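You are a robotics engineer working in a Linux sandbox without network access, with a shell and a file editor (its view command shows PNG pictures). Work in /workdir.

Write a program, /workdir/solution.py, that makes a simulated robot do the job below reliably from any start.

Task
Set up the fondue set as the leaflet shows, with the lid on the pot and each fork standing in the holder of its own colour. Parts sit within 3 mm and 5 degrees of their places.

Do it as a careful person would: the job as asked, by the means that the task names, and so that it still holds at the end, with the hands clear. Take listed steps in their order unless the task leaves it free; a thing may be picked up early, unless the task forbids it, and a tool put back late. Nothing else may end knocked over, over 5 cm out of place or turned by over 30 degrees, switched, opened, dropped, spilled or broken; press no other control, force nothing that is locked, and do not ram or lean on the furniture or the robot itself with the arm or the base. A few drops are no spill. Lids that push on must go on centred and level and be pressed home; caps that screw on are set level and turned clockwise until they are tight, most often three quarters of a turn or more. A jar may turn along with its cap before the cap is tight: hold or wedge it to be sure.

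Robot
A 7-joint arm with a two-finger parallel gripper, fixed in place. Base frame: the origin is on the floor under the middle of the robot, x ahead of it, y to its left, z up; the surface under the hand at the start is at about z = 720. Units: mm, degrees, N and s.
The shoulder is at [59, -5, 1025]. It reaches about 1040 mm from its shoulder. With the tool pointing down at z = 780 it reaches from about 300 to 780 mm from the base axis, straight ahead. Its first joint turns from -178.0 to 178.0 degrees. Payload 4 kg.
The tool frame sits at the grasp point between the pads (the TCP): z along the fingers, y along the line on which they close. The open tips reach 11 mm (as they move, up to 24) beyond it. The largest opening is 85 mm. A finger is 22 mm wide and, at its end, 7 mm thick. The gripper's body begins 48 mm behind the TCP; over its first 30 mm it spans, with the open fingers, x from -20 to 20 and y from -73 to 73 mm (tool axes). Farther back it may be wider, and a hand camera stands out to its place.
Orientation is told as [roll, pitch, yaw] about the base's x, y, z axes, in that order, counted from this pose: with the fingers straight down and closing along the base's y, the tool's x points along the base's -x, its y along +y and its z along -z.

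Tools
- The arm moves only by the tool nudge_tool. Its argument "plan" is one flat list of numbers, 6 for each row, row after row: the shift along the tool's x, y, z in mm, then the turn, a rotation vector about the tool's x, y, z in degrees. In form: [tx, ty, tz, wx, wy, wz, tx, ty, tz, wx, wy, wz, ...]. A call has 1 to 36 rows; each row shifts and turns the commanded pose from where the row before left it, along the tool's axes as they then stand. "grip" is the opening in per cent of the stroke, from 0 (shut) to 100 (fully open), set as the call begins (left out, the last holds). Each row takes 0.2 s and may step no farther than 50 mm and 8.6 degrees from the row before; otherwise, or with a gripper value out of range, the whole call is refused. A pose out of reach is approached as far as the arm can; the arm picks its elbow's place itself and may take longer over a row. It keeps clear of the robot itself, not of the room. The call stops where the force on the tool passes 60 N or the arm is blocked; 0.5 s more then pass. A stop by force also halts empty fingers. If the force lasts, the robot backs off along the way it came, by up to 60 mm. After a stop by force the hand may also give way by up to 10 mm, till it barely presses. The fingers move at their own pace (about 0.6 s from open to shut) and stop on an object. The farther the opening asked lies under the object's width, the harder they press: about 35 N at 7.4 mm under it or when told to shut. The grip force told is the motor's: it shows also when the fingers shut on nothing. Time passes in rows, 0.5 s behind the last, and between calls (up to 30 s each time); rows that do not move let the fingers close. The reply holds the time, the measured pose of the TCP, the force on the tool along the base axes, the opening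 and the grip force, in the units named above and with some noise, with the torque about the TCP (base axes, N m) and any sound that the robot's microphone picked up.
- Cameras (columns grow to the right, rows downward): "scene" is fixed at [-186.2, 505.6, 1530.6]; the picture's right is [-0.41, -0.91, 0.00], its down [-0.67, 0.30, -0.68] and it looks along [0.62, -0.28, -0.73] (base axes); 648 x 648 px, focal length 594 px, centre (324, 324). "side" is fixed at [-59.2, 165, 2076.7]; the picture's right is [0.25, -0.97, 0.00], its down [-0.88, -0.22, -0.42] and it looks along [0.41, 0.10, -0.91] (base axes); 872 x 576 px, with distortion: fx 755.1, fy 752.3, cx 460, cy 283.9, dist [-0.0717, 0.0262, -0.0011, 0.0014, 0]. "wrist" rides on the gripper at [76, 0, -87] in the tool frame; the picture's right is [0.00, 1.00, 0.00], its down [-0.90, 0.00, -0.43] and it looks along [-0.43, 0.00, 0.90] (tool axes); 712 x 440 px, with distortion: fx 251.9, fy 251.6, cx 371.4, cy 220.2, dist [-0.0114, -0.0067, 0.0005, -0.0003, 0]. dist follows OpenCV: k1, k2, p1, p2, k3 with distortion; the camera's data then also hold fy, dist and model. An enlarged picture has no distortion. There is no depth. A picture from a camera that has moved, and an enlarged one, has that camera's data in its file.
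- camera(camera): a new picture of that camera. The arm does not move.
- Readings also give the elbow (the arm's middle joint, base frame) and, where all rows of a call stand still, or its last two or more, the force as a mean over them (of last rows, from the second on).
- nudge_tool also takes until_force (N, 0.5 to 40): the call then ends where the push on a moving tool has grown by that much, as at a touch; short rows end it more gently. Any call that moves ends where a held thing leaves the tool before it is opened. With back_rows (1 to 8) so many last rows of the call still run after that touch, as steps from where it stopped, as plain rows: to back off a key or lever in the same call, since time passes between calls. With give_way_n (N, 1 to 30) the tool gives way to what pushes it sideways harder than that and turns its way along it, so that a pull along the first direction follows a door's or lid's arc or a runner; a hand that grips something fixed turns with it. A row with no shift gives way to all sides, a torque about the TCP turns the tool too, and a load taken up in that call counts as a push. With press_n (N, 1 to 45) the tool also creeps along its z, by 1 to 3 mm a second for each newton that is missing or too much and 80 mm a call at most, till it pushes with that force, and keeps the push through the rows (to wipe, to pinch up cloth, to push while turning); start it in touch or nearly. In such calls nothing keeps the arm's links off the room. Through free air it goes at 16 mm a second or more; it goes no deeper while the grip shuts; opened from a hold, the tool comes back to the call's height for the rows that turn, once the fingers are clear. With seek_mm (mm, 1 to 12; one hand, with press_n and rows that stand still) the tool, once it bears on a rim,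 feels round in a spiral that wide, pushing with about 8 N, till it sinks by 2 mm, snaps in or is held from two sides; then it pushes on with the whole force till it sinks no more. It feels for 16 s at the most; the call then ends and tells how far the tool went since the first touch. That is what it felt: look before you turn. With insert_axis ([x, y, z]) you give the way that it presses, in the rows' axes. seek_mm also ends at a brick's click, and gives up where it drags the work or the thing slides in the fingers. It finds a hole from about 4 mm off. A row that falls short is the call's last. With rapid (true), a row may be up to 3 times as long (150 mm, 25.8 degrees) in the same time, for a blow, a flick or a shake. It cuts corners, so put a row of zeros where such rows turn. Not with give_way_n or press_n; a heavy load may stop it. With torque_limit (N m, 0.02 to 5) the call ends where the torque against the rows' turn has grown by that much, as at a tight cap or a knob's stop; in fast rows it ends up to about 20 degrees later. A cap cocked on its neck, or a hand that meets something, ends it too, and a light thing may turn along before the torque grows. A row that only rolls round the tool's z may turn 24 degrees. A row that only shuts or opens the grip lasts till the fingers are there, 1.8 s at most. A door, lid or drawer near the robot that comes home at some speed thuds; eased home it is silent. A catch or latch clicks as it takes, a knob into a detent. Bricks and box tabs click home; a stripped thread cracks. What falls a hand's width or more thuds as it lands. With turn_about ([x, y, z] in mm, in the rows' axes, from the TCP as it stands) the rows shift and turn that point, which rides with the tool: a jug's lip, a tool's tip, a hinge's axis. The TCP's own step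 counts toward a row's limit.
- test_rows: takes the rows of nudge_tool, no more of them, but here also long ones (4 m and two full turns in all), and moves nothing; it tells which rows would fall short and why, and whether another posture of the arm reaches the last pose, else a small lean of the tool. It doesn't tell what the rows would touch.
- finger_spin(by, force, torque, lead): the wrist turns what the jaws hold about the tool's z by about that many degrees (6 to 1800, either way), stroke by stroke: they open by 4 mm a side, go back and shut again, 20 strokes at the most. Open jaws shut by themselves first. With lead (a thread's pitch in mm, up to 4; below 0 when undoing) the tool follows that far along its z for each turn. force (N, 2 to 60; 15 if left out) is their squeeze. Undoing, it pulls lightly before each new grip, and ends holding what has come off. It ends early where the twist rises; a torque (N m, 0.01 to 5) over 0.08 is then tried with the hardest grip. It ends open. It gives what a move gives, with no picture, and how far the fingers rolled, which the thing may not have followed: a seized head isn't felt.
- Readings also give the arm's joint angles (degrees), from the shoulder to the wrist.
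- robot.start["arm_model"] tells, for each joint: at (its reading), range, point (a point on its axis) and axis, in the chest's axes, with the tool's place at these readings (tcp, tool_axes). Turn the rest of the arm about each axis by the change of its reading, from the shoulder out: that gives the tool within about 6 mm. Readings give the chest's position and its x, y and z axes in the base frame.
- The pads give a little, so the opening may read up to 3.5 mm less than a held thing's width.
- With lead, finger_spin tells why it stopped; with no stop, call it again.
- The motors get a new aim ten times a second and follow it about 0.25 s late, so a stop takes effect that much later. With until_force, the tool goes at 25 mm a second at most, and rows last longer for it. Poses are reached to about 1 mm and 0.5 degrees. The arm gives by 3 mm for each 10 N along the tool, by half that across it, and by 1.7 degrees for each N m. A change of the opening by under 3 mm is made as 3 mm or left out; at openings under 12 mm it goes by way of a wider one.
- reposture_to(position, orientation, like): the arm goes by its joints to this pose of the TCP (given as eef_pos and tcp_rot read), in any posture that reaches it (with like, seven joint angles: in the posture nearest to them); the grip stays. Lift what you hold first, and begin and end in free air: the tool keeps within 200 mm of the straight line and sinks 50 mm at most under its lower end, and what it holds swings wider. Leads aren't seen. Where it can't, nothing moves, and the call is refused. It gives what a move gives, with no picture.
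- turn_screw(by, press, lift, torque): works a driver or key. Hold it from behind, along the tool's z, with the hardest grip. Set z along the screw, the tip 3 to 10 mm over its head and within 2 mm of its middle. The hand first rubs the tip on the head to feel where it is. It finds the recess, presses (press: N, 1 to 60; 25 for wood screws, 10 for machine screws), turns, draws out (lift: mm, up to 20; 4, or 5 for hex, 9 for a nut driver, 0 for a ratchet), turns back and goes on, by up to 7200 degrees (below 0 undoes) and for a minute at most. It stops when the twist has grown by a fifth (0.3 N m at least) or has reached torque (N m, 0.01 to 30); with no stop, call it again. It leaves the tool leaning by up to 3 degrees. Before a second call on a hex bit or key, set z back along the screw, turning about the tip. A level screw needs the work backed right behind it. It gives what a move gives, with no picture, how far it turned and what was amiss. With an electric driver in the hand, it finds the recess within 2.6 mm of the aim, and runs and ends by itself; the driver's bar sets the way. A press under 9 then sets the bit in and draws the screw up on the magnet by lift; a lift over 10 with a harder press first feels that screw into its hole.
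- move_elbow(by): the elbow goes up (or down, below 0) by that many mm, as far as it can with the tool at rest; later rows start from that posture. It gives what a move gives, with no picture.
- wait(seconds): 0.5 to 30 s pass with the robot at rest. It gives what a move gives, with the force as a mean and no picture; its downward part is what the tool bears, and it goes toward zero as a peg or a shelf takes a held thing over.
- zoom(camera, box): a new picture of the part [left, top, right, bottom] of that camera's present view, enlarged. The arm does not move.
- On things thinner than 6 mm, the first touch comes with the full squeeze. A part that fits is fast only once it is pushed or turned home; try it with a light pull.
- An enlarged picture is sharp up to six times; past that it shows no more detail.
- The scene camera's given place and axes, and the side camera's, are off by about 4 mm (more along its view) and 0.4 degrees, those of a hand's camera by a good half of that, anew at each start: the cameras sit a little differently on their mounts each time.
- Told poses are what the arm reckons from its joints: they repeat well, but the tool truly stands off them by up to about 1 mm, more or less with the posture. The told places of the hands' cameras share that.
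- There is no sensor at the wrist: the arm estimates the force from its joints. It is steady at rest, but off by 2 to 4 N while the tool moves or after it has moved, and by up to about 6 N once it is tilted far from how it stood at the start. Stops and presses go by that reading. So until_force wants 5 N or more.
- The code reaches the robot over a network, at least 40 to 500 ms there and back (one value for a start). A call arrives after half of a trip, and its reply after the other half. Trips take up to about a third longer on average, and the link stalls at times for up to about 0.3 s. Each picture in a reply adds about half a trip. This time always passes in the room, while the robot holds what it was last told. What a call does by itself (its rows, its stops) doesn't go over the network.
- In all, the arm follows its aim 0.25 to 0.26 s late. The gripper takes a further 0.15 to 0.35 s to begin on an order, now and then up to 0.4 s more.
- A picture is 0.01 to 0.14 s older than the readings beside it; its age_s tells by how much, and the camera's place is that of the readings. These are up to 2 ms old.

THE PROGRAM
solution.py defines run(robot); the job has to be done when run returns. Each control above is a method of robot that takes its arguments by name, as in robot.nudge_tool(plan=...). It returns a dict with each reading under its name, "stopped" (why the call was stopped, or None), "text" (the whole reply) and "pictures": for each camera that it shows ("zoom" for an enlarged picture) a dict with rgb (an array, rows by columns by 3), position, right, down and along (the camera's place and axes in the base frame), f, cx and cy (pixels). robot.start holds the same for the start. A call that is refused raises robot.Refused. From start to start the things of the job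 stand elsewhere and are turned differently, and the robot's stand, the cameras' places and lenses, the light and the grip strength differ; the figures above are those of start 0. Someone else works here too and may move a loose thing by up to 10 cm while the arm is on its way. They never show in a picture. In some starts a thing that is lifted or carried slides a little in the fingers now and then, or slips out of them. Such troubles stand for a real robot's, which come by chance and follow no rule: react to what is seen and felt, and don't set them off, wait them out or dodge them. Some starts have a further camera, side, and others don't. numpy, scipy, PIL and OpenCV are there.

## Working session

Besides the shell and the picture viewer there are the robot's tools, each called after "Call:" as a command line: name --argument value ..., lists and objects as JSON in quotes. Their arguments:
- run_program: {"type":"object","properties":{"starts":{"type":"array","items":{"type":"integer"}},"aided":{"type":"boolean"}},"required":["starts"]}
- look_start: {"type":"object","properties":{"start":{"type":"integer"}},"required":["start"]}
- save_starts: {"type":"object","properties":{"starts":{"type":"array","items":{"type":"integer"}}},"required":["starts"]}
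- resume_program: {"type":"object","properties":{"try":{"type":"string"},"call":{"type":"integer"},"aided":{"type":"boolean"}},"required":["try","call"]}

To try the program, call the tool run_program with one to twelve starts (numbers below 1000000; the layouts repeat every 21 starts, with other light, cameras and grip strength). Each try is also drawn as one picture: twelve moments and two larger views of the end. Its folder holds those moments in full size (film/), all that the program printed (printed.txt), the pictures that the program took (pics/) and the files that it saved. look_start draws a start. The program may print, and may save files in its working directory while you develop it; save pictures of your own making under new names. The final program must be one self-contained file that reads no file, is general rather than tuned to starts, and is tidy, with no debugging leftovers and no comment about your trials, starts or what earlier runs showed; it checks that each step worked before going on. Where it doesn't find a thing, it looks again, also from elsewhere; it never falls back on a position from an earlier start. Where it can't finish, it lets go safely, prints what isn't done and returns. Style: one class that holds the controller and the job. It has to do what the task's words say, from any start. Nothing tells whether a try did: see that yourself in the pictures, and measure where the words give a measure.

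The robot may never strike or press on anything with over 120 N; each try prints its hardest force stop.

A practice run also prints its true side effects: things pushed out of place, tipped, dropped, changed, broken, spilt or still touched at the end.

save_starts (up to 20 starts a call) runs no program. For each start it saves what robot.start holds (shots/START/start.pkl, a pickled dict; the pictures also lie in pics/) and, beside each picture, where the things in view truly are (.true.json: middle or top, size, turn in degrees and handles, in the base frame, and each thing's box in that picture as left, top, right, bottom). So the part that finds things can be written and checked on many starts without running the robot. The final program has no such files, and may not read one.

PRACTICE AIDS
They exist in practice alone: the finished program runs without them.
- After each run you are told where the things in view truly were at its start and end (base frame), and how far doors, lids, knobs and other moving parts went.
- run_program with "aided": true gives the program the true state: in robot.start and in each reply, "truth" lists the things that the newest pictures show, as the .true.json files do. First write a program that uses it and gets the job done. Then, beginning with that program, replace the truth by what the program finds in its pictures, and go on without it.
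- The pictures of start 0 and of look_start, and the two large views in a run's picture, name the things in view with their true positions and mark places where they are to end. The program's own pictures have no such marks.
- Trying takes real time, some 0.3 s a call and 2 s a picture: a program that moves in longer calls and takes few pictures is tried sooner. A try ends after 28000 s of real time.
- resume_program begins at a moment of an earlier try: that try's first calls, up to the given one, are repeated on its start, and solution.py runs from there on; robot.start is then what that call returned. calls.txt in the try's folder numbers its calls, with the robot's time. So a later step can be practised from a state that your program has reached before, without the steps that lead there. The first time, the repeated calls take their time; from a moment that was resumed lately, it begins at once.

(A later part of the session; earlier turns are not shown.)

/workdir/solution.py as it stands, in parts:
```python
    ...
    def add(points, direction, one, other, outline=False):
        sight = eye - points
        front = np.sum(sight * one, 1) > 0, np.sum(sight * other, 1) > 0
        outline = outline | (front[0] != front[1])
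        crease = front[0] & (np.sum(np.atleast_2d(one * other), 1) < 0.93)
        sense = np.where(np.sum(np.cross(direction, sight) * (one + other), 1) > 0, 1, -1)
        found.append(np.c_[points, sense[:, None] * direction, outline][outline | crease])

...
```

View /workdir/runs/046_start160/film.png

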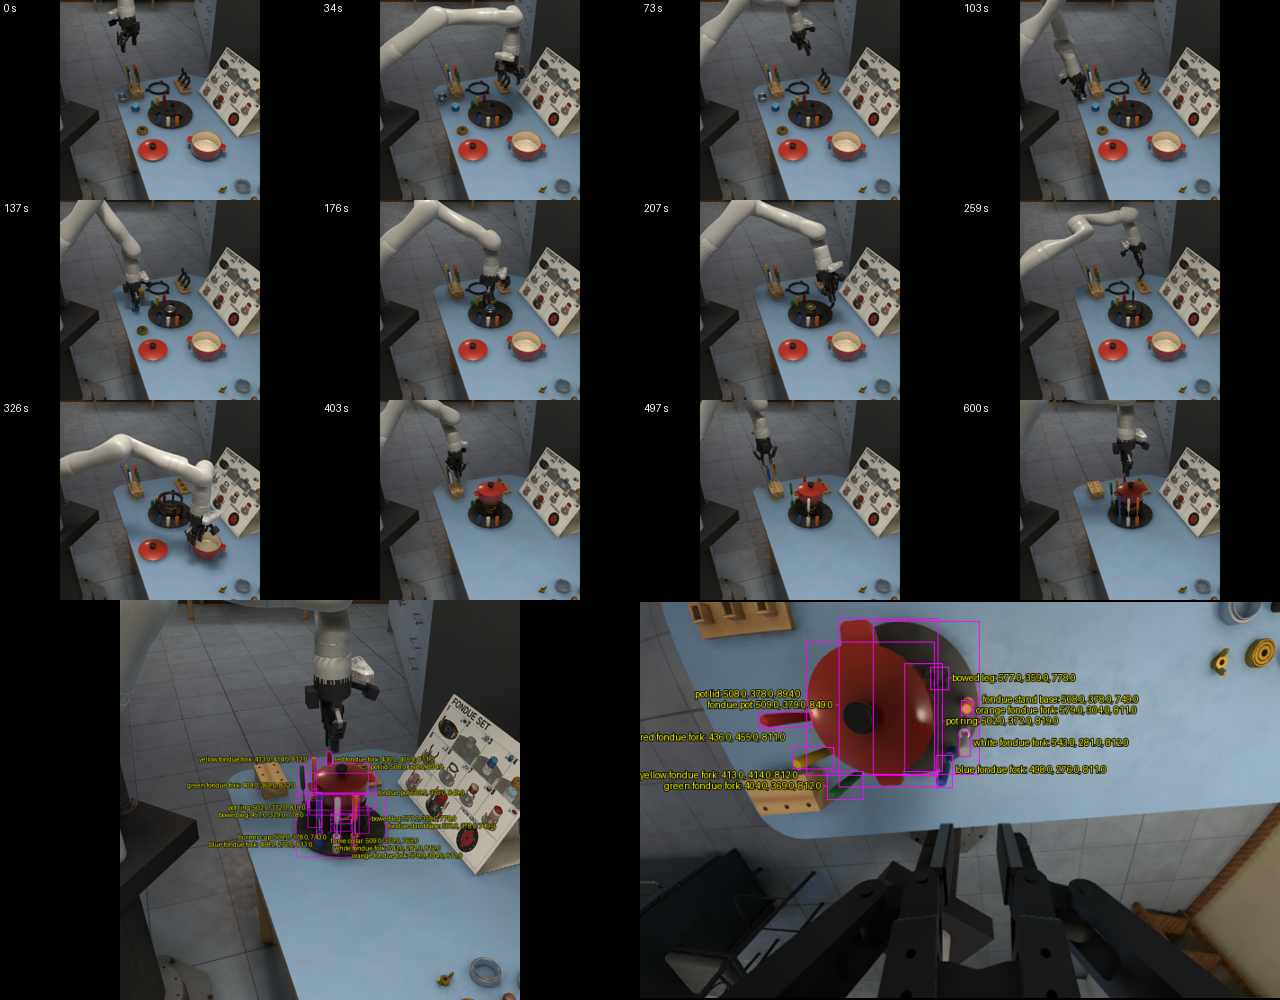

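```bash
cd /workdir && sed -n 1,440p solution.py
```

```text
"""Sets up the fondue set: burner, legs, ring, pot, lid and forks, in the leaflet's order.

Every thing is modelled from a few turned or extruded solids. The models are found in the hand
camera's pictures, fitted to their edges, and also serve to keep the hand clear of the other things.
Poses are 4 x 4 matrices in the robot's base frame; units are mm, degrees and N.
"""
from contextlib import suppress
from functools import lru_cache
from itertools import product
from types import SimpleNamespace

import cv2
import numpy as np
from numpy.linalg import inv, norm
from scipy.ndimage import label
from scipy.optimize import least_squares, linear_sum_assignment
from scipy.spatial import ConvexHull, cKDTree
from scipy.spatial.transform import Rotation

# ---------------------------------------------------------------- poses

UP = np.array([0.0, 0.0, 1.0])


def shift(x=0.0, y=0.0, z=0.0):
    pose = np.eye(4)
    pose[:3, 3] = x, y, z
    return pose


def turn(axes, degrees):
    pose = np.eye(4)
    pose[:3, :3] = Rotation.from_euler(axes, degrees, degrees=True).as_matrix()
    return pose


def motion(step):
    """The pose of a shift (mm) and a rotation vector (degrees)."""
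    pose = shift(*step[:3])
    pose[:3, :3] = Rotation.from_rotvec(step[3:6], degrees=True).as_matrix()
    return pose


def step_of(pose):
    return np.r_[pose[:3, 3], Rotation.from_matrix(pose[:3, :3]).as_rotvec(degrees=True)]


def apply(pose, points):
    return np.asarray(points, float) @ pose[:3, :3].T + pose[:3, 3]


def unit(vectors):
    return vectors / (norm(vectors, axis=-1, keepdims=True) + 1e-12)


def wrap(degrees, period=360.0):
    return (degrees + period / 2) % period - period / 2


def bearing(vector):
    return np.degrees(np.arctan2(vector[1], vector[0]))


def heading(degrees):
    return turn("z", degrees)[:3, 0]


def angle_between(a, b):
    return np.degrees(np.arctan2(norm(np.cross(a, b)), a @ b))


def swing(a, b):
    """The shortest turn that takes direction a to direction b."""
    return motion(np.r_[0, 0, 0, unit(np.cross(a, b)) * angle_between(a, b)])


def tilt_of(pose):
    return angle_between(pose[:3, 2], UP)


def yaw_of(pose):
    return bearing((swing(pose[:3, 2], UP) @ pose)[:3, 0])


def level(position, yaw=0.0):
    return shift(*position) @ turn("z", yaw)


def raised(pose, height):
    return shift(z=height) @ pose


FINGERS_DOWN = turn("y", 180)


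def hand_pose(position, yaw, lean=0.0):
    """The tool pointing down, leaning its fingers toward the camera's side by lean."""
    return level(position, yaw) @ FINGERS_DOWN @ turn("y", lean)


# ---------------------------------------------------------------- solids


def solid(outline, half, frame, tint, seen):
    """An outline turned about z (half is None), or extruded along z by half to either side."""
    corners = np.array(outline, float)
    sides = np.roll(corners, -1, 0) - corners
    if np.sum(corners[:, 0] * sides[:, 1] - corners[:, 1] * sides[:, 0]) < 0:
        return solid(corners[::-1], half, frame, tint, seen)
    body = SimpleNamespace(corners=corners, sides=sides, normals=unit(sides[:, ::-1] * [1, -1]), half=half,
                           frame=np.eye(4) if frame is None else frame, tint=tint, seen=seen)
    skin = skin_of(body)
    body.skin = apply(body.frame, skin)
    body.centre = (body.skin.min(0) + body.skin.max(0)) / 2
    body.radius = norm(body.skin - body.centre, axis=1).max() + 1
    return body


def lathe(outline, tint=None, frame=None, seen=True):
    return solid(outline, None, frame, tint, seen)


def prism(outline, half, tint=None, frame=None, seen=True):
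    return solid(outline, half, frame, tint, seen)


def tube(inner, outer, low, high, tint=None, frame=None, seen=True):
    return lathe([(inner, low), (outer, low), (outer, high), (inner, high)], tint, frame, seen)


def box(xs, ys, zs, tint=None, frame=np.eye(4), seen=True):
    outline = [(xs[0], ys[0]), (xs[1], ys[0]), (xs[1], ys[1]), (xs[0], ys[1])]
    return prism(outline, abs(zs[1] - zs[0]) / 2, tint, frame @ shift(z=np.mean(zs)), seen)


def spread(length, spacing, least=1, most=200):
    count = int(np.clip(np.ceil(length / spacing), least, most))
    return (np.arange(count) + 0.5) / count


def encloses(body, points):
    a, b = body.corners, body.corners + body.sides
    x, y = points[:, :1], points[:, 1:2]
    crossing = a[:, 0] + (y - a[:, 1]) * body.sides[:, 0] / (body.sides[:, 1] + 1e-12)
    return (((a[:, 1] > y) != (b[:, 1] > y)) & (x < crossing)).sum(1) % 2 == 1


def skin_of(body):
    """Points spread over the surface, in the solid's own frame."""
    spacing = max(3.0, np.ptp(body.corners, axis=0).max() / 40)
    rim = np.vstack([corner + np.outer(np.linspace(0, 1, int(norm(side) / spacing) + 2)[:-1], side)
                     for corner, side in zip(body.corners, body.sides)])
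    if body.half is None:
        rounds = [(r, z, 2 * np.pi * spread(2 * np.pi * r, spacing, most=300)) for r, z in rim]
        return np.vstack([np.c_[r * np.cos(a), r * np.sin(a), np.full(len(a), z)] for r, z, a in rounds])
    low, high = body.corners.min(0), body.corners.max(0)
    grid = np.mgrid[low[0] + 1:high[0]:spacing, low[1] + 1:high[1]:spacing].reshape(2, -1).T
    face = grid[encloses(body, grid)]
    layers = [(rim, z) for z in np.linspace(-body.half, body.half, int(2 * body.half / spacing) + 2)]
    return np.vstack([np.c_[flat, np.full(len(flat), z)]
                      for flat, z in layers + [(face, -body.half), (face, body.half)]])


def first_hit(body, eye, rays):
    """How far each ray from the eye runs before it meets the solid, all in the solid's own frame."""
    (x0, y0), (dx, dy) = body.corners.T, body.sides.T
    with np.errstate(divide="ignore", invalid="ignore"):
        if body.half is None:
            flat = np.abs(dy) < 1e-9
            slope = np.where(flat, 0, dx / dy)
            start, growth = x0 + slope * (eye[2] - y0), slope * rays[:, 2:]
            a = np.sum(rays[:, :2] ** 2, 1)[:, None] - growth ** 2
            b = (rays[:, :2] @ eye[:2])[:, None] - start * growth
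            root = np.sqrt(b * b - a * (eye[:2] @ eye[:2] - start ** 2))
            runs = np.where(flat, (y0 - eye[2]) / rays[:, 2:], np.stack([-b - root, -b + root]) / a)
            radius = np.hypot(eye[0] + runs * rays[:, :1], eye[1] + runs * rays[:, 1:2])
            share = np.where(flat, (radius - x0) / dx, (eye[2] + runs * rays[:, 2:] - y0) / dy)
            return np.where((share >= 0) & (share <= 1) & (runs > 0), runs, np.inf).min((0, 2))
        cross = rays[:, :1] * dy - rays[:, 1:2] * dx
        runs = ((x0 - eye[0]) * dy - (y0 - eye[1]) * dx) / cross
        share = ((x0 - eye[0]) * rays[:, 1:2] - (y0 - eye[1]) * rays[:, :1]) / cross
        met = (share >= 0) & (share <= 1) & (runs > 0) & (np.abs(eye[2] + runs * rays[:, 2:]) <= body.half)
        cap = (np.copysign(body.half, eye[2]) - eye[2]) / rays[:, 2]
        capped = (cap > 0) & encloses(body, eye[:2] + cap[:, None] * rays[:, :2])
        return np.minimum(np.where(met, runs, np.inf).min(1), np.where(capped, cap, np.inf))


def in_sight(points, eye, things):
    """Which points the eye sees past the things, given as (solids, pose)."""
    rays, lengths = unit(points - eye), norm(points - eye, axis=1)
    free = np.ones(len(points), bool)
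    for solids, pose in things:
        for body in solids:
            offset = apply(pose, body.centre) - eye
            near = free & (offset @ offset - (rays @ offset) ** 2 < body.radius ** 2)
            if near.any():
                back = inv(pose @ body.frame)
                free[near] = first_hit(body, apply(back, eye), rays[near] @ back[:3, :3].T) > lengths[near] - 0.6
    return free


def edges_of(body, eye):
    """The creases and outlines that the eye may see, as rows of point, direction and whether it is an outline.

    The directions run clockwise round the solid as the eye sees it.
    """
    found = []

    def add(points, direction, one, other, outline=False):
        sight = eye - points
        front = np.sum(sight * one, 1) > 0, np.sum(sight * other, 1) > 0
        outline = outline | (front[0] != front[1])
        crease = front[0] & (np.sum(np.atleast_2d(one * other), 1) < 0.93)
        sense = np.where(np.sum(np.cross(direction, sight) * (one + other), 1) > 0, 1, -1)
        found.append(np.c_[points, sense[:, None] * direction, outline][outline | crease])

    for corner, side, normal, before in zip(body.corners, body.sides, body.normals, np.roll(body.normals, 1, 0)):
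        along = corner + np.outer(spread(norm(side), 2.5, most=30), side)
        if body.half is not None:
            normal, before = np.r_[normal, 0], np.r_[before, 0]
            for sign in (-1, 1):
                add(np.c_[along, np.full(len(along), sign * body.half)], unit(np.r_[side, 0]), normal, sign * UP)
            heights = (2 * spread(2 * body.half, 2.5, most=30) - 1) * body.half
            add(np.r_[corner, 0] + np.outer(heights, UP), UP, normal, before)
            continue
        if corner[0] > 0.5:
            a = 2 * np.pi * spread(2 * np.pi * corner[0], 2.5, 10, 96)
            out = np.c_[np.cos(a), np.sin(a), 0 * a]
            add(corner[0] * out + corner[1] * UP, np.cross(UP, out),
                normal[0] * out + normal[1] * UP, before[0] * out + before[1] * UP)
        if normal[0] > 0.1 and norm(side) > 2.4:
            cosine = (corner[0] + normal[1] / normal[0] * (corner[1] - eye[2])) / (np.hypot(*eye[:2]) + 1e-9)
            for sign in (-1, 1) if abs(cosine) < 1 else ():
                out = heading(bearing(eye) + sign * np.degrees(np.arccos(cosine)))
                add(np.outer(along[:, 0], out) + np.outer(along[:, 1], UP), unit(side[0] * out + side[1] * UP),
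                    out, out, True)
    return np.vstack(found)


def visible_edges(solids, pose, eye, others=()):
    """Points and directions of a thing's edges in sight of the eye, and which of them are outlines."""
    found = []
    for body in solids:
        if body.seen:
            frame = pose @ body.frame
            rows = edges_of(body, apply(inv(frame), eye))
            found.append(np.c_[apply(frame, rows[:, :3]), rows[:, 3:6] @ frame[:3, :3].T, rows[:, 6]])
    rows = np.vstack(found)
    rows = rows[in_sight(rows[:, :3], eye, [(solids, pose), *others])]
    return rows[:, :3], rows[:, 3:6], rows[:, 6]


def visible_tints(solids, pose, eye, others=()):
    """For each tint of a thing, the points of that tint in sight of the eye."""
    found = {}
    for tint in dict.fromkeys(body.tint for body in solids if body.tint):
        points = apply(pose, np.vstack([body.skin for body in solids if body.tint == tint]))
        points = points[::len(points) // 1500 + 1]
        found[tint] = points[in_sight(points, eye, [(solids, pose), *others])]
    return found


def cloud_of(solids):
    return np.vstack([body.skin for body in solids])


# ---------------------------------------------------------------- the kit and the hand

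TABLE = 720.0
UPRIGHT = turn("x", 90)
PLATE_RADIUS, PLATE_TOP = 117.9, 9.2
HOLDER_TOP = 59.0
HOLDERS = [level(102 * heading(a)) for a in (-50, -25, 0, 230, 205, 180)]
SOCKETS = [level(62 * heading(a) + PLATE_TOP * UP, a) for a in (270, 30, 150)]
POCKETS = [shift(0, y, 11) for y in (-52, 0, 52)]
BLOCK_HOLES = [shift(x, y, 46) for x in (-43, 0, 43) for y in (-22, 22)]
FORK_TINTS = ("red", "orange", "yellow", "green", "blue", "white")


def socket(frame, tint, length, width, height):
    walls = [box((s * length, s * (length + 4)), (-width - 4, width + 4), (0, height), tint, frame, False)
             for s in (-1, 1)]
    return walls + [box((-length, length), (s * width, s * (width + 4)), (0, height), tint, frame, False)
                    for s in (-1, 1)]


def fork_solids(tint):
    handle = [(0, 92), (4.1, 92), (6.1, 99.5), (6.55, 140), (6.45, 160), (4.5, 165), (0, 165)]
    return [lathe(handle, tint), tube(0, 2.35, 21, 92), tube(0, 3.1, 0, 23, seen=False)]


SOLIDS = {
    "base": [tube(0, PLATE_RADIUS, 0, PLATE_TOP, "iron"),
             lathe([(27.4, PLATE_TOP), (31.9, PLATE_TOP), (31.9, 16.2), (29.5, 16.2), (27.4, 14)], "iron"),
             *[lathe([(4, PLATE_TOP), (8.9, PLATE_TOP), (8.9, HOLDER_TOP), (6.55, HOLDER_TOP), (4, 56)], None, at)
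               for at in HOLDERS],
             *[wall for at in SOCKETS for wall in socket(at, None, 8.2, 5.2, 18)]],
    "cup": [lathe([(0, 0), (25.5, 0), (27, 1.5), (27, 26.5), (25.5, 27.8), (24, 27.8), (24, 3.5), (0, 3.5)])],
    "tin": [lathe([(0, 0), (20.8, 0), (22.6, 2.6), (22.6, 33.4), (20.8, 36.2), (0, 36.2)]),
            tube(0, 18.35, 36.2, 36.5, "gel")],
    "collar": [lathe([(23, 0), (26.7, 0), (26.7, 9.8), (25, 17.2), (12, 17.2), (12, 13), (23, 13)], "brass"),
               *[tube(0, 2.15, 17.2, 17.3, None, level(18.3 * heading(a))) for a in range(0, 360, 30)]],
    "leg": [prism([(-6.4, 0), (6.4, 0), (8, 2), (8, 20), (13, 32), (23.5, 48), (25.5, 62), (18.5, 76), (18.5, 85),
                   (1.5, 85), (4, 77), (12, 62), (10, 48), (-1.5, 32), (-8, 20), (-8, 2)], 5, "iron", UPRIGHT),
            lathe([(0, 85), (3.5, 85), (3.5, 93.7), (1, 98), (0, 98)], "iron", shift(10))],
    "ring": [lathe([(51.4, 0), (64.5, 0), (64.5, 9.8), (53.6, 9.8), (51.4, 7.6)], "iron"),
             *[tube(4, 10.3, 0, 10, "iron", level(72 * heading(a))) for a in (30, 150, 270)]],
    "pot": [lathe([(0, 6), (58.5, 6), (63, 12), (65.5, 35), (66, 62), (63, 62), (62.5, 35), (60, 13), (0, 13)]),
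            tube(0, 50.5, 0, 6), tube(0, 52, 13, 13.5, "cream", seen=False),
            *[prism([(64, -17.5), (83, -14.5), (86, -11.5), (86, 11.5), (83, 14.5), (64, 17.5)], 3.7, "red",
                    level(49.8 * UP, a)) for a in (0, 180)]],
    "lid": [lathe([(0, 6), (66, 6), (66, 9), (50, 14), (20, 18), (0, 18)], "red"), tube(0, 61, 0, 6),
            lathe([(0, 18), (8, 18), (8, 27), (14.8, 29), (14.8, 37.5), (12.5, 40.6), (0, 40.6)], "iron")],
    "rack": [box((-30, 30), (-75, 75), (0, 10.5), "wood"),
             *[wall for at in POCKETS for wall in socket(at, None, 8.8, 5.8, 14)]],
    "block": [box((-60, 60), (-36, 36), (0, 46), "wood"), *[tube(0, 4.2, 0, 0.1, None, at) for at in BLOCK_HOLES]],
    "leaflet": [box((-210, 210), (0, 25), (0, 1), "paper"), box((-210, 210), (-25, 0), (0, 1), "table", seen=False),
                box((-210, 210), (0, 2), (0, 320), None, turn("x", -22), False)],
    "fork": fork_solids(None),
    **{tint + " fork": fork_solids(tint) for tint in FORK_TINTS},
}
LEGS = ("first leg", "second leg", "third leg")
FORKS = tuple(tint + " fork" for tint in FORK_TINTS)
SOLIDS.update(dict.fromkeys(LEGS, SOLIDS["leg"]))
STOCK = {"rack": "leg", "block": "fork"}

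# How a thing is looked for on the table: the height of its telling face, and the turn after which it repeats.
FACES = {"base": (PLATE_TOP, 0), "cup": (28, 0), "tin": (36, 0), "collar": (17, 30), "ring": (10, 120),
         "pot": (58, 180), "lid": (9, 0), "rack": (10.5, 180), "block": (46, 180), "leaflet": (1, 360)}

# Hue and its tolerance, range of saturation, and range of brightness against the table's.
TINTS = {"table": (140, 35, 0.14, 0.45, -9, 9), "iron": (0, 180, 0, 0.22, -9, -0.4),
         "paper": (0, 180, 0, 0.12, -0.45, 9), "white": (0, 180, 0, 0.15, -0.8, 9),
         "cream": (-68, 40, 0.06, 0.3, -0.6, 9), "wood": (-58, 25, 0.17, 0.6, -1.3, 9),
         "brass": (-78, 22, 0.3, 9, -9, 9), "gel": (166, 20, 0.3, 9, -9, 9),
         "red": (-2, 19, 0.3, 9, -9, 9), "orange": (-42, 20, 0.3, 9, -9, 9), "yellow": (-82, 19, 0.45, 9, -9, 9),
         "green": (-146, 30, 0.25, 9, -9, 9), "blue": (122, 22, 0.38, 9, -9, 9)}
TABLE_CHROMA = np.array([-0.20, 0.17])

MOUNT = shift(75.6, 0, -87.4) @ turn("zy", [90, -25.5])
SHOULDER = np.array([60.0, 0.0, 1025.0])
UPPER_ARM, FOREARM, WRIST_LENGTH = 420.8, 314.3, 309.5
FULL_OPENING = 85.0

HAND_BODY = [box((-20, 20), (-42, 42), (-100, -48)), tube(0, 40, -320, -100)]
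HAND_FITTINGS = [box((-56, -30), (-18, 18), (-123, -84)), box((38, 80), (-46, 46), (-168, -140)),
                 box((62, 99), (-20, 20), (-117, -82))]


def finger_reach(opening):
    """How far the tips stand beyond the TCP."""
    return np.sqrt(57.15 ** 2 - (opening / 2 - 6.2) ** 2) - 33.15


@lru_cache(maxsize=None)
def hand_solids(opening):
    h, t = opening / 2, finger_reach(opening)
    knuckle = np.array([60 + 0.17 * opening, -68 - 0.29 * opening])
    pad = [(h, t), (h + 7, t), (h + 7, t - 6), (h + 13, t - 8), (h + 13, t - 38), (h, t - 38)]
    link = [(h + 1, t - 38), (h + 14, t - 38), (h + 32, t - 47), knuckle, knuckle - [8, 8], (30, -96), (6, -72)]
    sides = [turn("xz", [90, 90 * sign]) for sign in (-1, 1)]
    return HAND_BODY + [prism(part, half, None, side) for side in sides for part, half in ((pad, 11), (link, 16))]


@lru_cache(maxsize=None)
def hand_cloud(opening):
    points = cloud_of(hand_solids(opening) + HAND_FITTINGS)
    return np.vstack([thinned(points[points[:, 2] > -45], 4.0), thinned(points[points[:, 2] <= -45], 8.0)])


@lru_cache(maxsize=None)
def thing_cloud(kind):
    return thinned(cloud_of(SOLIDS[kind]), 3.0)


def kind_of(name):
    return name.split()[-1]


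def thinned(points, cell):
    return points[np.unique(np.floor(points / cell), axis=0, return_index=True)[1]]


def grasp_of(pose, width, cost=0.0):
    """The tool's pose in a part's frame, the part's width there, and how much this grasp is a makeshift."""
    return SimpleNamespace(pose=pose, width=width, cost=cost)


def pinch(point, yaw, lean, width, cost=0.0, frame=np.eye(4)):
    """A grasp with the lowest corner of the fingertips at the height of the point."""
    tips = np.array(point) + 11 * abs(np.sin(np.radians(lean))) * UP
    return grasp_of(frame @ hand_pose(tips, yaw, lean) @ shift(z=-finger_reach(width)), width, cost)


def across(tips, width, leans=(0, 12, 24, -12), cost=0.0):
    return [pinch(tips * UP, yaw, lean, width, cost) for yaw in range(0, 360, 15) for lean in leans]


def by_wall(radius, tips, width, angles, leans, cost=0.0):
    return [pinch(radius * heading(a) + tips * UP, a + side, lean, width, cost)
            for a in angles for side in (-90, 90) for lean in leans]


def lying(height, frame):
    """A part's pose on its side, with its top toward -x and the origin of the frame at that height."""
    return shift(z=height) @ turn("y", -90) @ inv(frame)


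def askew(rest, places, tips, width, leans, cost=0.0):
    """Grasps of a lying part that lean toward its top, so that the hand can set it upright."""
    return [pinch([x + min(lean / 4, 7.5), 0, tips], yaw, sign * lean, width, cost, inv(rest))
            for x in places for yaw, sign in ((0, -1), (180, 1)) for lean in leans]


def handling(grasps, margin, standoff, depth, spin):
    """How a part is handled: its grasps, how much wider the fingers open for them and from how far they
    approach, how deep the part goes into its seat, and the turn after which it fits the seat again.
    """
    return SimpleNamespace(grasps=grasps, margin=margin, standoff=standoff, depth=depth, spin=spin)


# The poses in which a part may lie after a fall, and the height of its outline there.
FALLEN = {"cup": [(lying(27, shift(z=17)), 27)], "tin": [(lying(22.6, shift(z=31)), 22.6)],
          "fork": [(lying(6.5, shift(z=135)), 6.5)],
          "leg": [(lying(height, shift(17.75, 0, 55) @ turn("zy", angles)), face) for angles, height, face in
                  (((-90, 8), 5, 10), ((90, 8), 5, 10), ((0, 8), 20.4, 21), ((180, 15), 7.4, 19))]}


def leg_grasps():
    """By the top, best with the camera inside the bow, where it sees the foot; a lying leg by its middle or an end."""
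    grasps = [grasp_of(hand_pose([12, 0, 84], 0, -lean), 10) for lean in (0, 10, 20, 30)]
    grasps += [grasp_of(hand_pose([12, 0, 84], 180, lean), 10, 45) for lean in (0, 20, 30)]
    leans = (-30, -15, 0, 25, 35, 45, 55)
    for (flat, _), (on_edge, _), side in zip(FALLEN["leg"][:2], FALLEN["leg"][2:], (-90, 90)):
        grasps += askew(flat, [0], 1.5, 14, leans) + askew(lying(5, level(11 * UP, side)), [0], 1.5, 16, leans[:5], 10)
        grasps += askew(lying(5, shift(8.6, 0, 36) @ turn("zy", [side, 32])), [0], 1.5, 13, (-45, -25, 25, 45), 20)
        grasps += askew(on_edge, [0], 3, 10, leans) + askew(on_edge, [-25, 40], 3, 10, leans, 10)
    return grasps
```

```bash
cd /workdir && sed -n 440,815p solution.py
```

```text
HANDLING = {
    "cup": handling(across(11, 54) + across(11, 54, (36, -24, -36), 20)
                    + by_wall(24.2, 12, 6, range(0, 360, 30), (0, 18, -18, 36, -36), 30)
                    + askew(FALLEN["cup"][0][0], [-3], 17, 54, (0, 35, 45, 55)), 22, 45, 7, 15),
    "tin": handling(across(26.5, 45) + askew(FALLEN["tin"][0][0], [-11], 13, 45, (0, 45, 55)), 24, 40, 25, 15),
    "collar": handling(across(2.5, 53), 22, 45, 13, 30),
    "leg": handling(leg_grasps(), 18, 55, 18, 360),
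    "ring": handling(by_wall(66.2, 1.3, 32, (30, 150, 270), (-12, 0, 12))
                     + by_wall(58, 1.3, 14, (90, 210, 330), (-12, 0, 12), 40), 20, 45, 13, 120),
    "pot": handling(by_wall(64.3, 31, 5, [*range(40, 141, 10), *range(220, 321, 10)], (-24, -12, 0, 12, 24)),
                    25, 60, 6, 180),
    "lid": handling(across(22, 30), 26, 45, 6, 15),
    "fork": handling(across(128, 13, [0]) + askew(FALLEN["fork"][0][0], [0, -18, 18], 1.2, 13, (0, 22, 34, 46))
                     + askew(FALLEN["fork"][0][0], [60, 80, 100], 1.2, 5, (0, -25, -45), 10), 15, 60, 50, 15),
}

# What centres each part, and the part's pose from there, its height counted from the table.
SEATS = {"cup": ("base", shift(z=PLATE_TOP)), "tin": ("cup", shift(z=12.7)), "collar": ("tin", shift(z=36.5)),
         **{name: ("base", at) for name, at in zip(LEGS, SOCKETS[1:] + SOCKETS[:1])},
         "ring": ("base", shift(z=94.2)), "pot": ("ring", level(98.2 * UP, 90)), "lid": ("pot", shift(z=154.2))}


# ---------------------------------------------------------------- pictures

SWELL = 0.12
SURE, LIKELY, FAINT = 0.4, 0.35, 0.28


def view_of(picture, camera, hand=()):
    """A picture with the pose of its camera, and the hand where that may hide things."""
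    rgb = picture["rgb"].astype(np.float32)
    tones = cv2.GaussianBlur(np.sqrt(rgb + 8), (0, 0), 0.7)
    grain = np.median(norm(tones[::3, 2:] - tones[::3, :-2], axis=2))
    logs = np.log(cv2.GaussianBlur(rgb, (0, 0), 1.0) + 6)
    colour = np.dstack([logs[..., 0] - logs[..., 1], logs[..., 2] - logs[..., 1], logs.mean(2)])
    return SimpleNamespace(camera=camera, hand=list(hand), tones=tones, colour=colour, grain=max(grain, 0.04),
                           heeded=np.ones(rgb.shape[:2], np.float32),
                           **lens_of(picture))


def lens_of(picture):
    return dict(focal=np.array([picture["f"], picture.get("fy", picture["f"])]),
                centre=np.array([picture["cx"], picture["cy"]]) - 0.5,
                dist=picture.get("dist", np.zeros(5)), size=np.array(picture["rgb"].shape[1::-1]))


def told_camera(picture):
    pose = shift(*picture["position"])
    pose[:3, :3] = Rotation.from_matrix(np.c_[picture["right"], picture["down"], picture["along"]]).as_matrix()
    return pose


def project(view, points):
    """The pixels of the points, and which of them lie in the picture."""
    local = apply(inv(view.camera), points)
    depth = np.maximum(local[..., 2], 1.0)
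    x, y = local[..., 0] / depth, local[..., 1] / depth
    k1, k2, p1, p2, k3 = view.dist
    r = np.minimum(x * x + y * y, 3.0)
    gain = 1 + r * (k1 + r * (k2 + r * k3))
    pixels = view.centre + view.focal * np.stack([x * gain + 2 * p1 * x * y + p2 * (r + 2 * x * x),
                                                  y * gain + 2 * p2 * x * y + p1 * (r + 2 * y * y)], -1)
    return pixels, (local[..., 2] > 1) & np.all((pixels > 1) & (pixels < view.size - 2), -1)


def sample(image, pixels):
    grid = pixels.astype(np.float32)
    values = cv2.remap(image, grid if grid.ndim == 3 else grid[None], None, cv2.INTER_LINEAR,
                       borderMode=cv2.BORDER_REPLICATE)
    return values if grid.ndim == 3 else values[0]


def has_tint(colour, tint):
    hue, tolerance, pale, deep, dark, bright = TINTS[tint]
    a, b, light = np.moveaxis(colour, -1, 0)
    saturation = np.hypot(a, b)
    return ((np.abs(wrap(np.degrees(np.arctan2(b, a)) - hue)) <= tolerance)
            & (saturation >= pale) & (saturation <= deep) & (light >= dark) & (light <= bright))


def table_colour(view):
    """The table is the bluest large surface in a wide view."""
    colour = cv2.blur(view.colour, (9, 9))[::4, ::4].reshape(-1, 3)
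    blueness = colour[:, 1] - colour[:, 0]
    return np.median(colour[blueness > np.percentile(blueness, 92) - 0.12], 0)


def balance(view, table):
    """Takes the colour cast out of a view, and counts its brightness from the table's."""
    view.colour -= np.r_[table[:2] - TABLE_CHROMA, table[2]].astype(np.float32)
    thin = view.colour[::4, ::4]
    lights = thin[has_tint(thin, "table"), 2]
    if len(lights) > 0.08 * thin[..., 2].size:
        view.colour[..., 2] -= np.percentile(lights, 60)
    return view


def apart_from(view, things):
    """The view without the edges that the known things account for."""
    heeded, eye = np.ones_like(view.heeded), view.camera[:3, 3]
    for solids, pose in things:
        points, directions, _ = visible_edges(solids, pose, eye)
        ends, inside = project(view, points[:, None] + directions[:, None] * [[-3], [3]])
        breadth = int(2 + 2 * view.focal[0] / norm(pose[:3, 3] - eye))
        cv2.polylines(heeded, list(np.round(ends[inside.any(1)]).astype(np.int32)), False, 0, breadth)
    return SimpleNamespace(**{**vars(view), "heeded": heeded})


def colours_at(points, views, things):
    """The colours that the views show at those of the points that are in sight."""
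    found = [np.zeros((0, 3))]
    for view in views:
        pixels, inside = project(view, points)
        inside &= in_sight(points, view.camera[:3, 3], [*things, *view.hand])
        if inside.any():
            found.append(sample(view.colour, pixels[inside]))
    return np.vstack(found)


def tint_share(kind, pose, views, others=()):
    """The share of a thing's tinted surface that the views show in that tint."""
    matches = []
    for tint in dict.fromkeys(body.tint for body in SOLIDS[kind] if body.tint):
        points = apply(pose, cloud_of([body for body in SOLIDS[kind] if body.tint == tint]))
        colours = colours_at(points[::len(points) // 1500 + 1], views, [(SOLIDS[kind], pose), *others])
        matches.extend(has_tint(colours, tint))
    return float(np.mean(matches)) if matches else 1.0


def flat_maps(views, grid, tints):
    """Edge directions and tints on a level grid, as the mean of the views that show each cell."""
    maps, count = np.zeros((2 + len(tints), *grid.shape[:2]), np.float32), np.zeros(grid.shape[:2], np.float32)
    for view in views:
        pixels, shown = project(view, grid)
        coarse = grid[::4, ::4]
        free = in_sight(coarse.reshape(-1, 3), view.camera[:3, 3], view.hand).reshape(coarse.shape[:2])
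        free = cv2.erode(free.astype(np.uint8), np.ones((3, 3), np.uint8))
        shown &= cv2.resize(free, grid.shape[1::-1], interpolation=cv2.INTER_NEAREST) > 0
        tones, colour = sample(view.tones, pixels), sample(view.colour, pixels)
        gx, gy = cv2.Sobel(tones, cv2.CV_32F, 1, 0) / 4, cv2.Sobel(tones, cv2.CV_32F, 0, 1) / 4
        energy = (np.sum(gx * gx + gy * gy, 2) + 0.8) / np.maximum(sample(view.heeded, pixels), 1e-3)
        layers = [np.sum(gy * gy - gx * gx, 2) / energy, -2 * np.sum(gx * gy, 2) / energy]
        maps += shown * np.array(layers + [has_tint(colour, tint) for tint in tints], np.float32)
        count += shown
    return maps / np.maximum(count, 1)


def search(kind, rest, face, period, views, centre, reach, cell=2.0):
    """The likeliest places of a thing that lies as rest says, its telling face at the height face.

    Returns (score, pose) pairs, the best first.
    """
    solids, eye = SOLIDS[kind], np.array([0.3, 0.2, 1e5])
    points, directions, _ = visible_edges(solids, rest, eye)
    on_face = (np.abs(points[:, 2] - face) < 7) & (np.abs(directions[:, 2]) < 0.5)
    points, directions = points[on_face], directions[on_face]
    tints = visible_tints(solids, rest, eye)
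    steps = np.arange(-reach, reach, cell)
    grid = np.dstack([*np.meshgrid(centre[0] + steps, centre[1] + steps), np.full((len(steps),) * 2, face)])
    maps = flat_maps(views, grid, tints)
    span = norm(points[:, :2], axis=1).max()
    half = int(max(norm(p[:, :2], axis=1).max(initial=0) for p in [points, *tints.values()]) / cell) + 2

    def response(layer, where, values):
        kernel = np.zeros((2 * half + 1,) * 2, np.float32)
        cells = np.round(where[:, :2] / cell).astype(int) + half
        np.add.at(kernel, (cells[:, 1], cells[:, 0]), values / max(len(where), 1))
        return cv2.filter2D(layer, -1, kernel, borderType=cv2.BORDER_CONSTANT)

    best, best_yaw = np.full(grid.shape[:2], -1.0), np.zeros(grid.shape[:2])
    for yaw in np.arange(0, period, max(3.0, np.degrees(2.5 * cell / span))) if period else [0.0]:
        spin = turn("z", yaw)
        doubled = 2 * np.radians(bearing(directions.T) + yaw)
        score = sum(response(layer, apply(spin, points), part(doubled)) for layer, part in zip(maps, (np.cos, np.sin)))
        shares = [response(layer, apply(spin, where), 1.0) for layer, where in zip(maps[2:], tints.values())]
        score = score * (0.15 + 0.85 * np.mean(shares, 0)) if shares else score
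        best_yaw[score > best] = yaw
        best = np.maximum(best, score)
    found = []
    for _ in range(6):
        row, column = np.unravel_index(best.argmax(), best.shape)
        found.append((best[row, column], level([*grid[row, column, :2], 0], best_yaw[row, column]) @ rest))
        cv2.circle(best, (int(column), int(row)), int(min(span, 40) / cell), -1.0, -1)
    return found


def rods(tint, views, things, centre, reach, cell=4.0):
    """Poses along the rods of that tint that the views show round the centre, apart from the known things."""
    steps = np.arange(-reach, reach, cell)
    grid = centre + np.stack(np.meshgrid(steps, steps, np.arange(cell / 2, 200, cell)), -1)
    votes = []
    for view in views:
        verdict = np.where(has_tint(view.colour, tint), 1, -2).astype(np.float32)
        for solids, pose in [*things, *view.hand]:
            for body in solids:
                pixels, inside = project(view, apply(pose, body.skin))
                if body.tint in (tint, None) and inside.any():
                    cv2.fillConvexPoly(verdict, cv2.convexHull(np.round(pixels[inside]).astype(np.int32)), 0)
        pixels, shown = project(view, grid.reshape(len(steps), -1, 3))
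        votes.append((sample(verdict, pixels) * shown).reshape(grid.shape[:3]))
    labels = label(np.sum(votes, 0) > 1.7, np.ones((3, 3, 3)))[0]
    found = []
    for number in 1 + np.argsort(-np.bincount(labels.ravel())[1:])[:12]:
        points = grid[labels == number]
        middle = points.mean(0)
        axis = np.linalg.svd(points - middle, full_matrices=False)[2][0]
        if 35 < np.ptp(points @ axis) < 120:
            found += [shift(*middle) @ swing(UP, sign * axis) for sign in (-1, 1)]
    return found[:8]


def trace(kind, pose, view, others, reach):
    """Looks across each visible edge of a thing for the edges in the picture, up to reach mm to either side.

    Returns rows of point, direction of the search, whether it is an outline, weight, pixel size, six offsets and
    their six strengths.
    """
    eye = view.camera[:3, 3]
    points, directions, outline = visible_edges(SOLIDS[kind], pose, eye, [*others, *view.hand])
    across = np.cross(unit(points - eye), directions)
    keep = project(view, points)[1] & (norm(across, axis=1) > 0.15)
    if keep.sum() < 6:
        return np.zeros((0, 21))
    edges = np.c_[points, unit(across), outline][keep]
    weights = evened(edges, ((0.6 + 0.4 * outline) * norm(across, axis=1))[keep])
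    points, across = edges[:, :3], edges[:, 3:6]
    pixel = np.median(apply(inv(view.camera), points)[:, 2]) / view.focal[0]
    count = int(reach / pixel) + 5
    offsets = np.arange(-count, count + 1) * pixel
    line = points[:, None] + offsets[:, None] * across[:, None]
    along = 1.5 * pixel * np.cross(across, unit(points - eye))[:, None]
    middle, shown = project(view, line)
    beside = project(view, line + along)[0] - middle
    tones = [sample(view.tones, middle + k * beside) for k in (-1, 0, 1)]
    mean = sum(tones) / 3
    slope = norm(mean[:, 2:] - mean[:, :-2], axis=2) * shown[:, 1:-1]
    oblique = norm(tones[2] - tones[0], axis=2)[:, 2:-2] / 1.5
    before, peak, after = slope[:, :-2], slope[:, 1:-1], slope[:, 2:]
    excess = np.maximum(peak - 0.7 * oblique - 2 * view.grain, 0) * ((peak > before) & (peak >= after))
    excess *= sample(view.heeded, middle[:, 2:-2])
    curvature = np.minimum(before - 2 * peak + after, -1e-6)
    places = offsets[2:-2] + pixel * np.clip((before - after) / (2 * curvature), -1, 1)
    top = np.argsort(-excess, 1)[:, :6]
    strengths = np.take_along_axis(excess / (excess + 0.35), top, 1)
    return np.c_[edges, weights, np.full(len(points), pixel), np.take_along_axis(places, top, 1), strengths]


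def levers(rows, frame):
    """How far each traced edge goes across itself for a unit step (mm, degree) along or about the frame's axes,
    and for each mm by which the thing looks stouter than it is.
    """
    across = rows[:, 3:6]
    turns = np.radians(np.cross(rows[:, :3] - frame[:3, 3], across))
    return np.c_[across @ frame[:3, :3], turns @ frame[:3, :3], rows[:, 6]]


def evened(edges, weights):
    """Gives more weight to the few edges that alone tell of some motion, such as the ends of a long thing."""
    arms = levers(edges, shift(*edges[:, :3].mean(0)))[:, :6]
    pull = np.sum(arms @ inv(arms.T * weights @ arms / weights.sum() + 0.01 * np.eye(6)) * arms, 1)
    return weights * np.clip(pull / np.average(pull, weights=weights), 0.5, 6)


def agreement(rows, moved, blur):
    """For each edge, moved across by moved: how well the picture bears it out, and where it shows it."""
    gaps = rows[:, 9:15] - moved[:, None]
    votes = rows[:, 15:] * np.exp(-0.5 * (gaps / np.maximum(blur, 0.8 * rows[:, 8:9])) ** 2)
    best = votes.argmax(1)[:, None]
    return np.take_along_axis(votes, best, 1)[:, 0], np.take_along_axis(rows[:, 9:15], best, 1)[:, 0]


def scatter_step(rows, arms, so_far, reach, blur):
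    """The step, in units of the prior's spread, that best lays the edges on the picture's: by random search."""
    rows, arms = rows[::len(rows) // 500 + 1], arms[::len(rows) // 500 + 1]
    cell, size = max(blur / 6, 0.15), len(so_far)
    table = np.array([sum(agreement(rows, np.full(len(rows), s), b)[0] for b in (blur, max(blur / 4, 0.35)))
                      for s in np.arange(-reach, reach, cell)]).T
    table = np.pad(table * (rows[:, 7] / rows[:, 7].sum())[:, None], ((0, 0), (1, 1))).astype(np.float32)
    shape = np.linalg.cholesky(inv(np.eye(size) + arms.T @ arms / len(arms) / (0.4 * reach) ** 2))
    random, steps = np.random.default_rng(0), np.zeros((1, size))
    for width, kept in ((1.2, 80), (0.4, 50), (0.2, 25), (0.1, 1)):
        tries = steps[random.integers(len(steps), size=1500)] + width * random.normal(size=(1500, size)) @ shape.T
        steps = np.vstack([steps, tries])
        cells = np.clip(((steps @ arms.T + reach) / cell + 1.5).astype(int), 0, table.shape[1] - 1)
        score = 60 * table[np.arange(len(rows)), cells].sum(1) - 0.5 * np.sum((so_far + steps) ** 2, 1)
        steps = steps[np.argsort(-score)[:kept]]
    return steps[0]


def settle_step(rows, arms, so_far, blur):
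    """The same by reweighted least squares, for a model that already lies close."""
    step = np.zeros(len(so_far))
    trust = min(1.0, 100 / rows[:, 7].sum()) / 0.2 ** 2
    for _ in range(10):
        votes, places = agreement(rows, arms @ step, blur)
        weighted = arms.T * (trust * votes * rows[:, 7])
        step = np.linalg.solve(weighted @ arms + np.eye(len(step)), weighted @ places - so_far)
    return step


def fit(kind, guess, views, slack, others=(), frame=None, reach=6.0):
    """Fits a thing to the edges in the views. It may stand off the guess by about slack along and about the
    frame's axes. Returns its pose, and the share of its edges that the pictures bear out.
    """
    frame, slack = guess if frame is None else frame, np.r_[slack, SWELL]
    total, pose, support = np.zeros(7), guess, 0.0
    rounds = [(reach, reach / 6), (reach / 2, reach / 12)] if reach > 3 else []
    for span, blur in rounds + [(2.0, 0.35), (1.2, None), (1.0, None)]:
        rows = np.vstack([trace(kind, pose, view, others, span) for view in views])
        if len(rows) < 12:
            return guess, 0.0
        arms = levers(rows, shift(*frame[:3, :3] @ (total * slack)[:3]) @ frame) * slack
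        total[6] = 0
        step = scatter_step(rows, arms, total, span, blur) if blur else settle_step(rows, arms, total, 0.3)
        total = total + step
        pose = frame @ motion(total * slack) @ inv(frame) @ guess
        support = np.average(agreement(rows, arms @ step, 0.35)[0], weights=rows[:, 7])
    return pose, support


def fit_held(kind, guess, views):
    """Fits a thing in the fingers: where it was gripped, unless the views speak for its having slid or swung.

    A fork may also slide a long way along its own axis, into the hand as well as out of it.
    """
    tool = views[0].tool
    frame = tool @ turn("y", np.degrees(np.arctan2(-tool[2, 0], -tool[2, 2])))
    pose, support = fit(kind, guess, views, [0.2, 0.6, 0.3, 1, 0.3, 0.6], (), frame, 4)
    options, loose = [(0.06, pose, support)], [0.6, 0.6, 3, 2, 5, 8 if kind == "collar" else 1]
    options += [(0.0, *fit(kind, shift(*frame[:3, 2] * drop) @ guess, views, loose, (), frame, 14))
                for drop in range(-8, 33, 8)]
    if kind in FORKS and support < SURE:
        options += [(0.07, *fit(kind, guess @ shift(z=along), views, [0.3, 0.6, 3, 1, 0.5, 1], (), frame, 8))
                    for along in range(-24, 57, 8)]
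    return max(options, key=lambda option: option[0] + option[2])[1:]


def calibrate(kind, sightings):
    """The turn and shift of the camera on its mount that make all sightings of a level thing agree.

    A sighting is a camera's pose and the thing's pose as that camera sees it. Returns the camera's
    correction and the thing's pose.
    """
    points = thing_cloud(kind)[::40]
    first = sightings[0][1]
    start = level(first[:3, 3], yaw_of(first))

    def misses(values):
        correction, pose = motion(values[:6]), start @ motion(values[6:])
        found = [values[:6] / [2.5, 2.5, 2.5, 0.2, 0.2, 0.2], values[9:11] / 0.05, [(pose[2, 3] - TABLE) / 0.4]]
        for camera, seen in sightings:
            wanted, local = apply(inv(camera) @ seen, points), apply(inv(camera @ correction) @ pose, points)
            found.append((local[:, :2] * wanted[:, 2:] / local[:, 2:] - wanted[:, :2]).ravel() * 4 / len(points) ** 0.5)
        return np.concatenate(found)

    values = least_squares(misses, np.zeros(12)).x
    return motion(values[:6]), start @ motion(values[6:])


# ---------------------------------------------------------------- the arm's ways

CRUISE = TABLE + 235
ROOMY = 25.0
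HOPELESS = -1000.0
DETOUR = -70.0
ASLANT = 12.0
ROLLING = 60.0


def azimuth(position):
    return bearing(position - SHOULDER)


def distance_out(position):
    return norm((position - SHOULDER)[:2])
```

```bash
cd /workdir && cat > /tmp/unused.py <<'E'
import ast,re,collections
s=open('solution.py').read(); t=ast.parse(s)
words=collections.Counter(re.findall(r'[A-Za-z_]\w*',re.sub(r'""".*?"""','',s,flags=re.S)))
names=set()
for n in ast.walk(t):
    if isinstance(n,(ast.FunctionDef,ast.ClassDef)): names.add(n.name)
    if isinstance(n,ast.alias): names.add(n.asname or n.name)
for n in t.body:
    if isinstance(n,ast.Assign):
        for x in ast.walk(n):
            if isinstance(x,ast.Name) and isinstance(x.ctx,ast.Store): names.add(x.id)
print('unused global',[n for n in names if words[n]<2])
for f in ast.walk(t):
    if isinstance(f,ast.FunctionDef):
        st={x.id for x in ast.walk(f) if isinstance(x,ast.Name) and isinstance(x.ctx,ast.Store)}|{a.arg for a in f.args.args}
        ld={x.id for x in ast.walk(f) if isinstance(x,ast.Name) and isinstance(x.ctx,ast.Load)}
        u=st-ld-{'_','self'}
        if u: print(f.name,u)
import builtins
alls={x.id for x in ast.walk(t) if isinstance(x,ast.Name) and isinstance(x.ctx,ast.Store)}|names|set(dir(builtins))|{a.arg for x in ast.walk(t) if isinstance(x,ast.arguments) for a in x.args+x.kwonlyargs+([x.vararg] if x.vararg else [])+([x.kwarg] if x.kwarg else [])}|{x.name for x in ast.walk(t) if isinstance(x,ast.ExceptHandler)}
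print('undefined',{x.id for x in ast.walk(t) if isinstance(x,ast.Name)}-alls)
attrs={x.attr for x in ast.walk(t) if isinstance(x,ast.Attribute) and isinstance(x.value,ast.Name) and x.value.id=='self' and isinstance(x.ctx,ast.Load)}
stored={x.attr for x in ast.walk(t) if isinstance(x,ast.Attribute) and isinstance(x.value,ast.Name) and x.value.id=='self' and isinstance(x.ctx,ast.Store)}
print('self attrs undefined',attrs-stored-names,'never read',stored-attrs)
E
python3 /tmp/unused.py
```

```text
unused global ['__init__']
undefined set()
self attrs undefined set() never read set()
```

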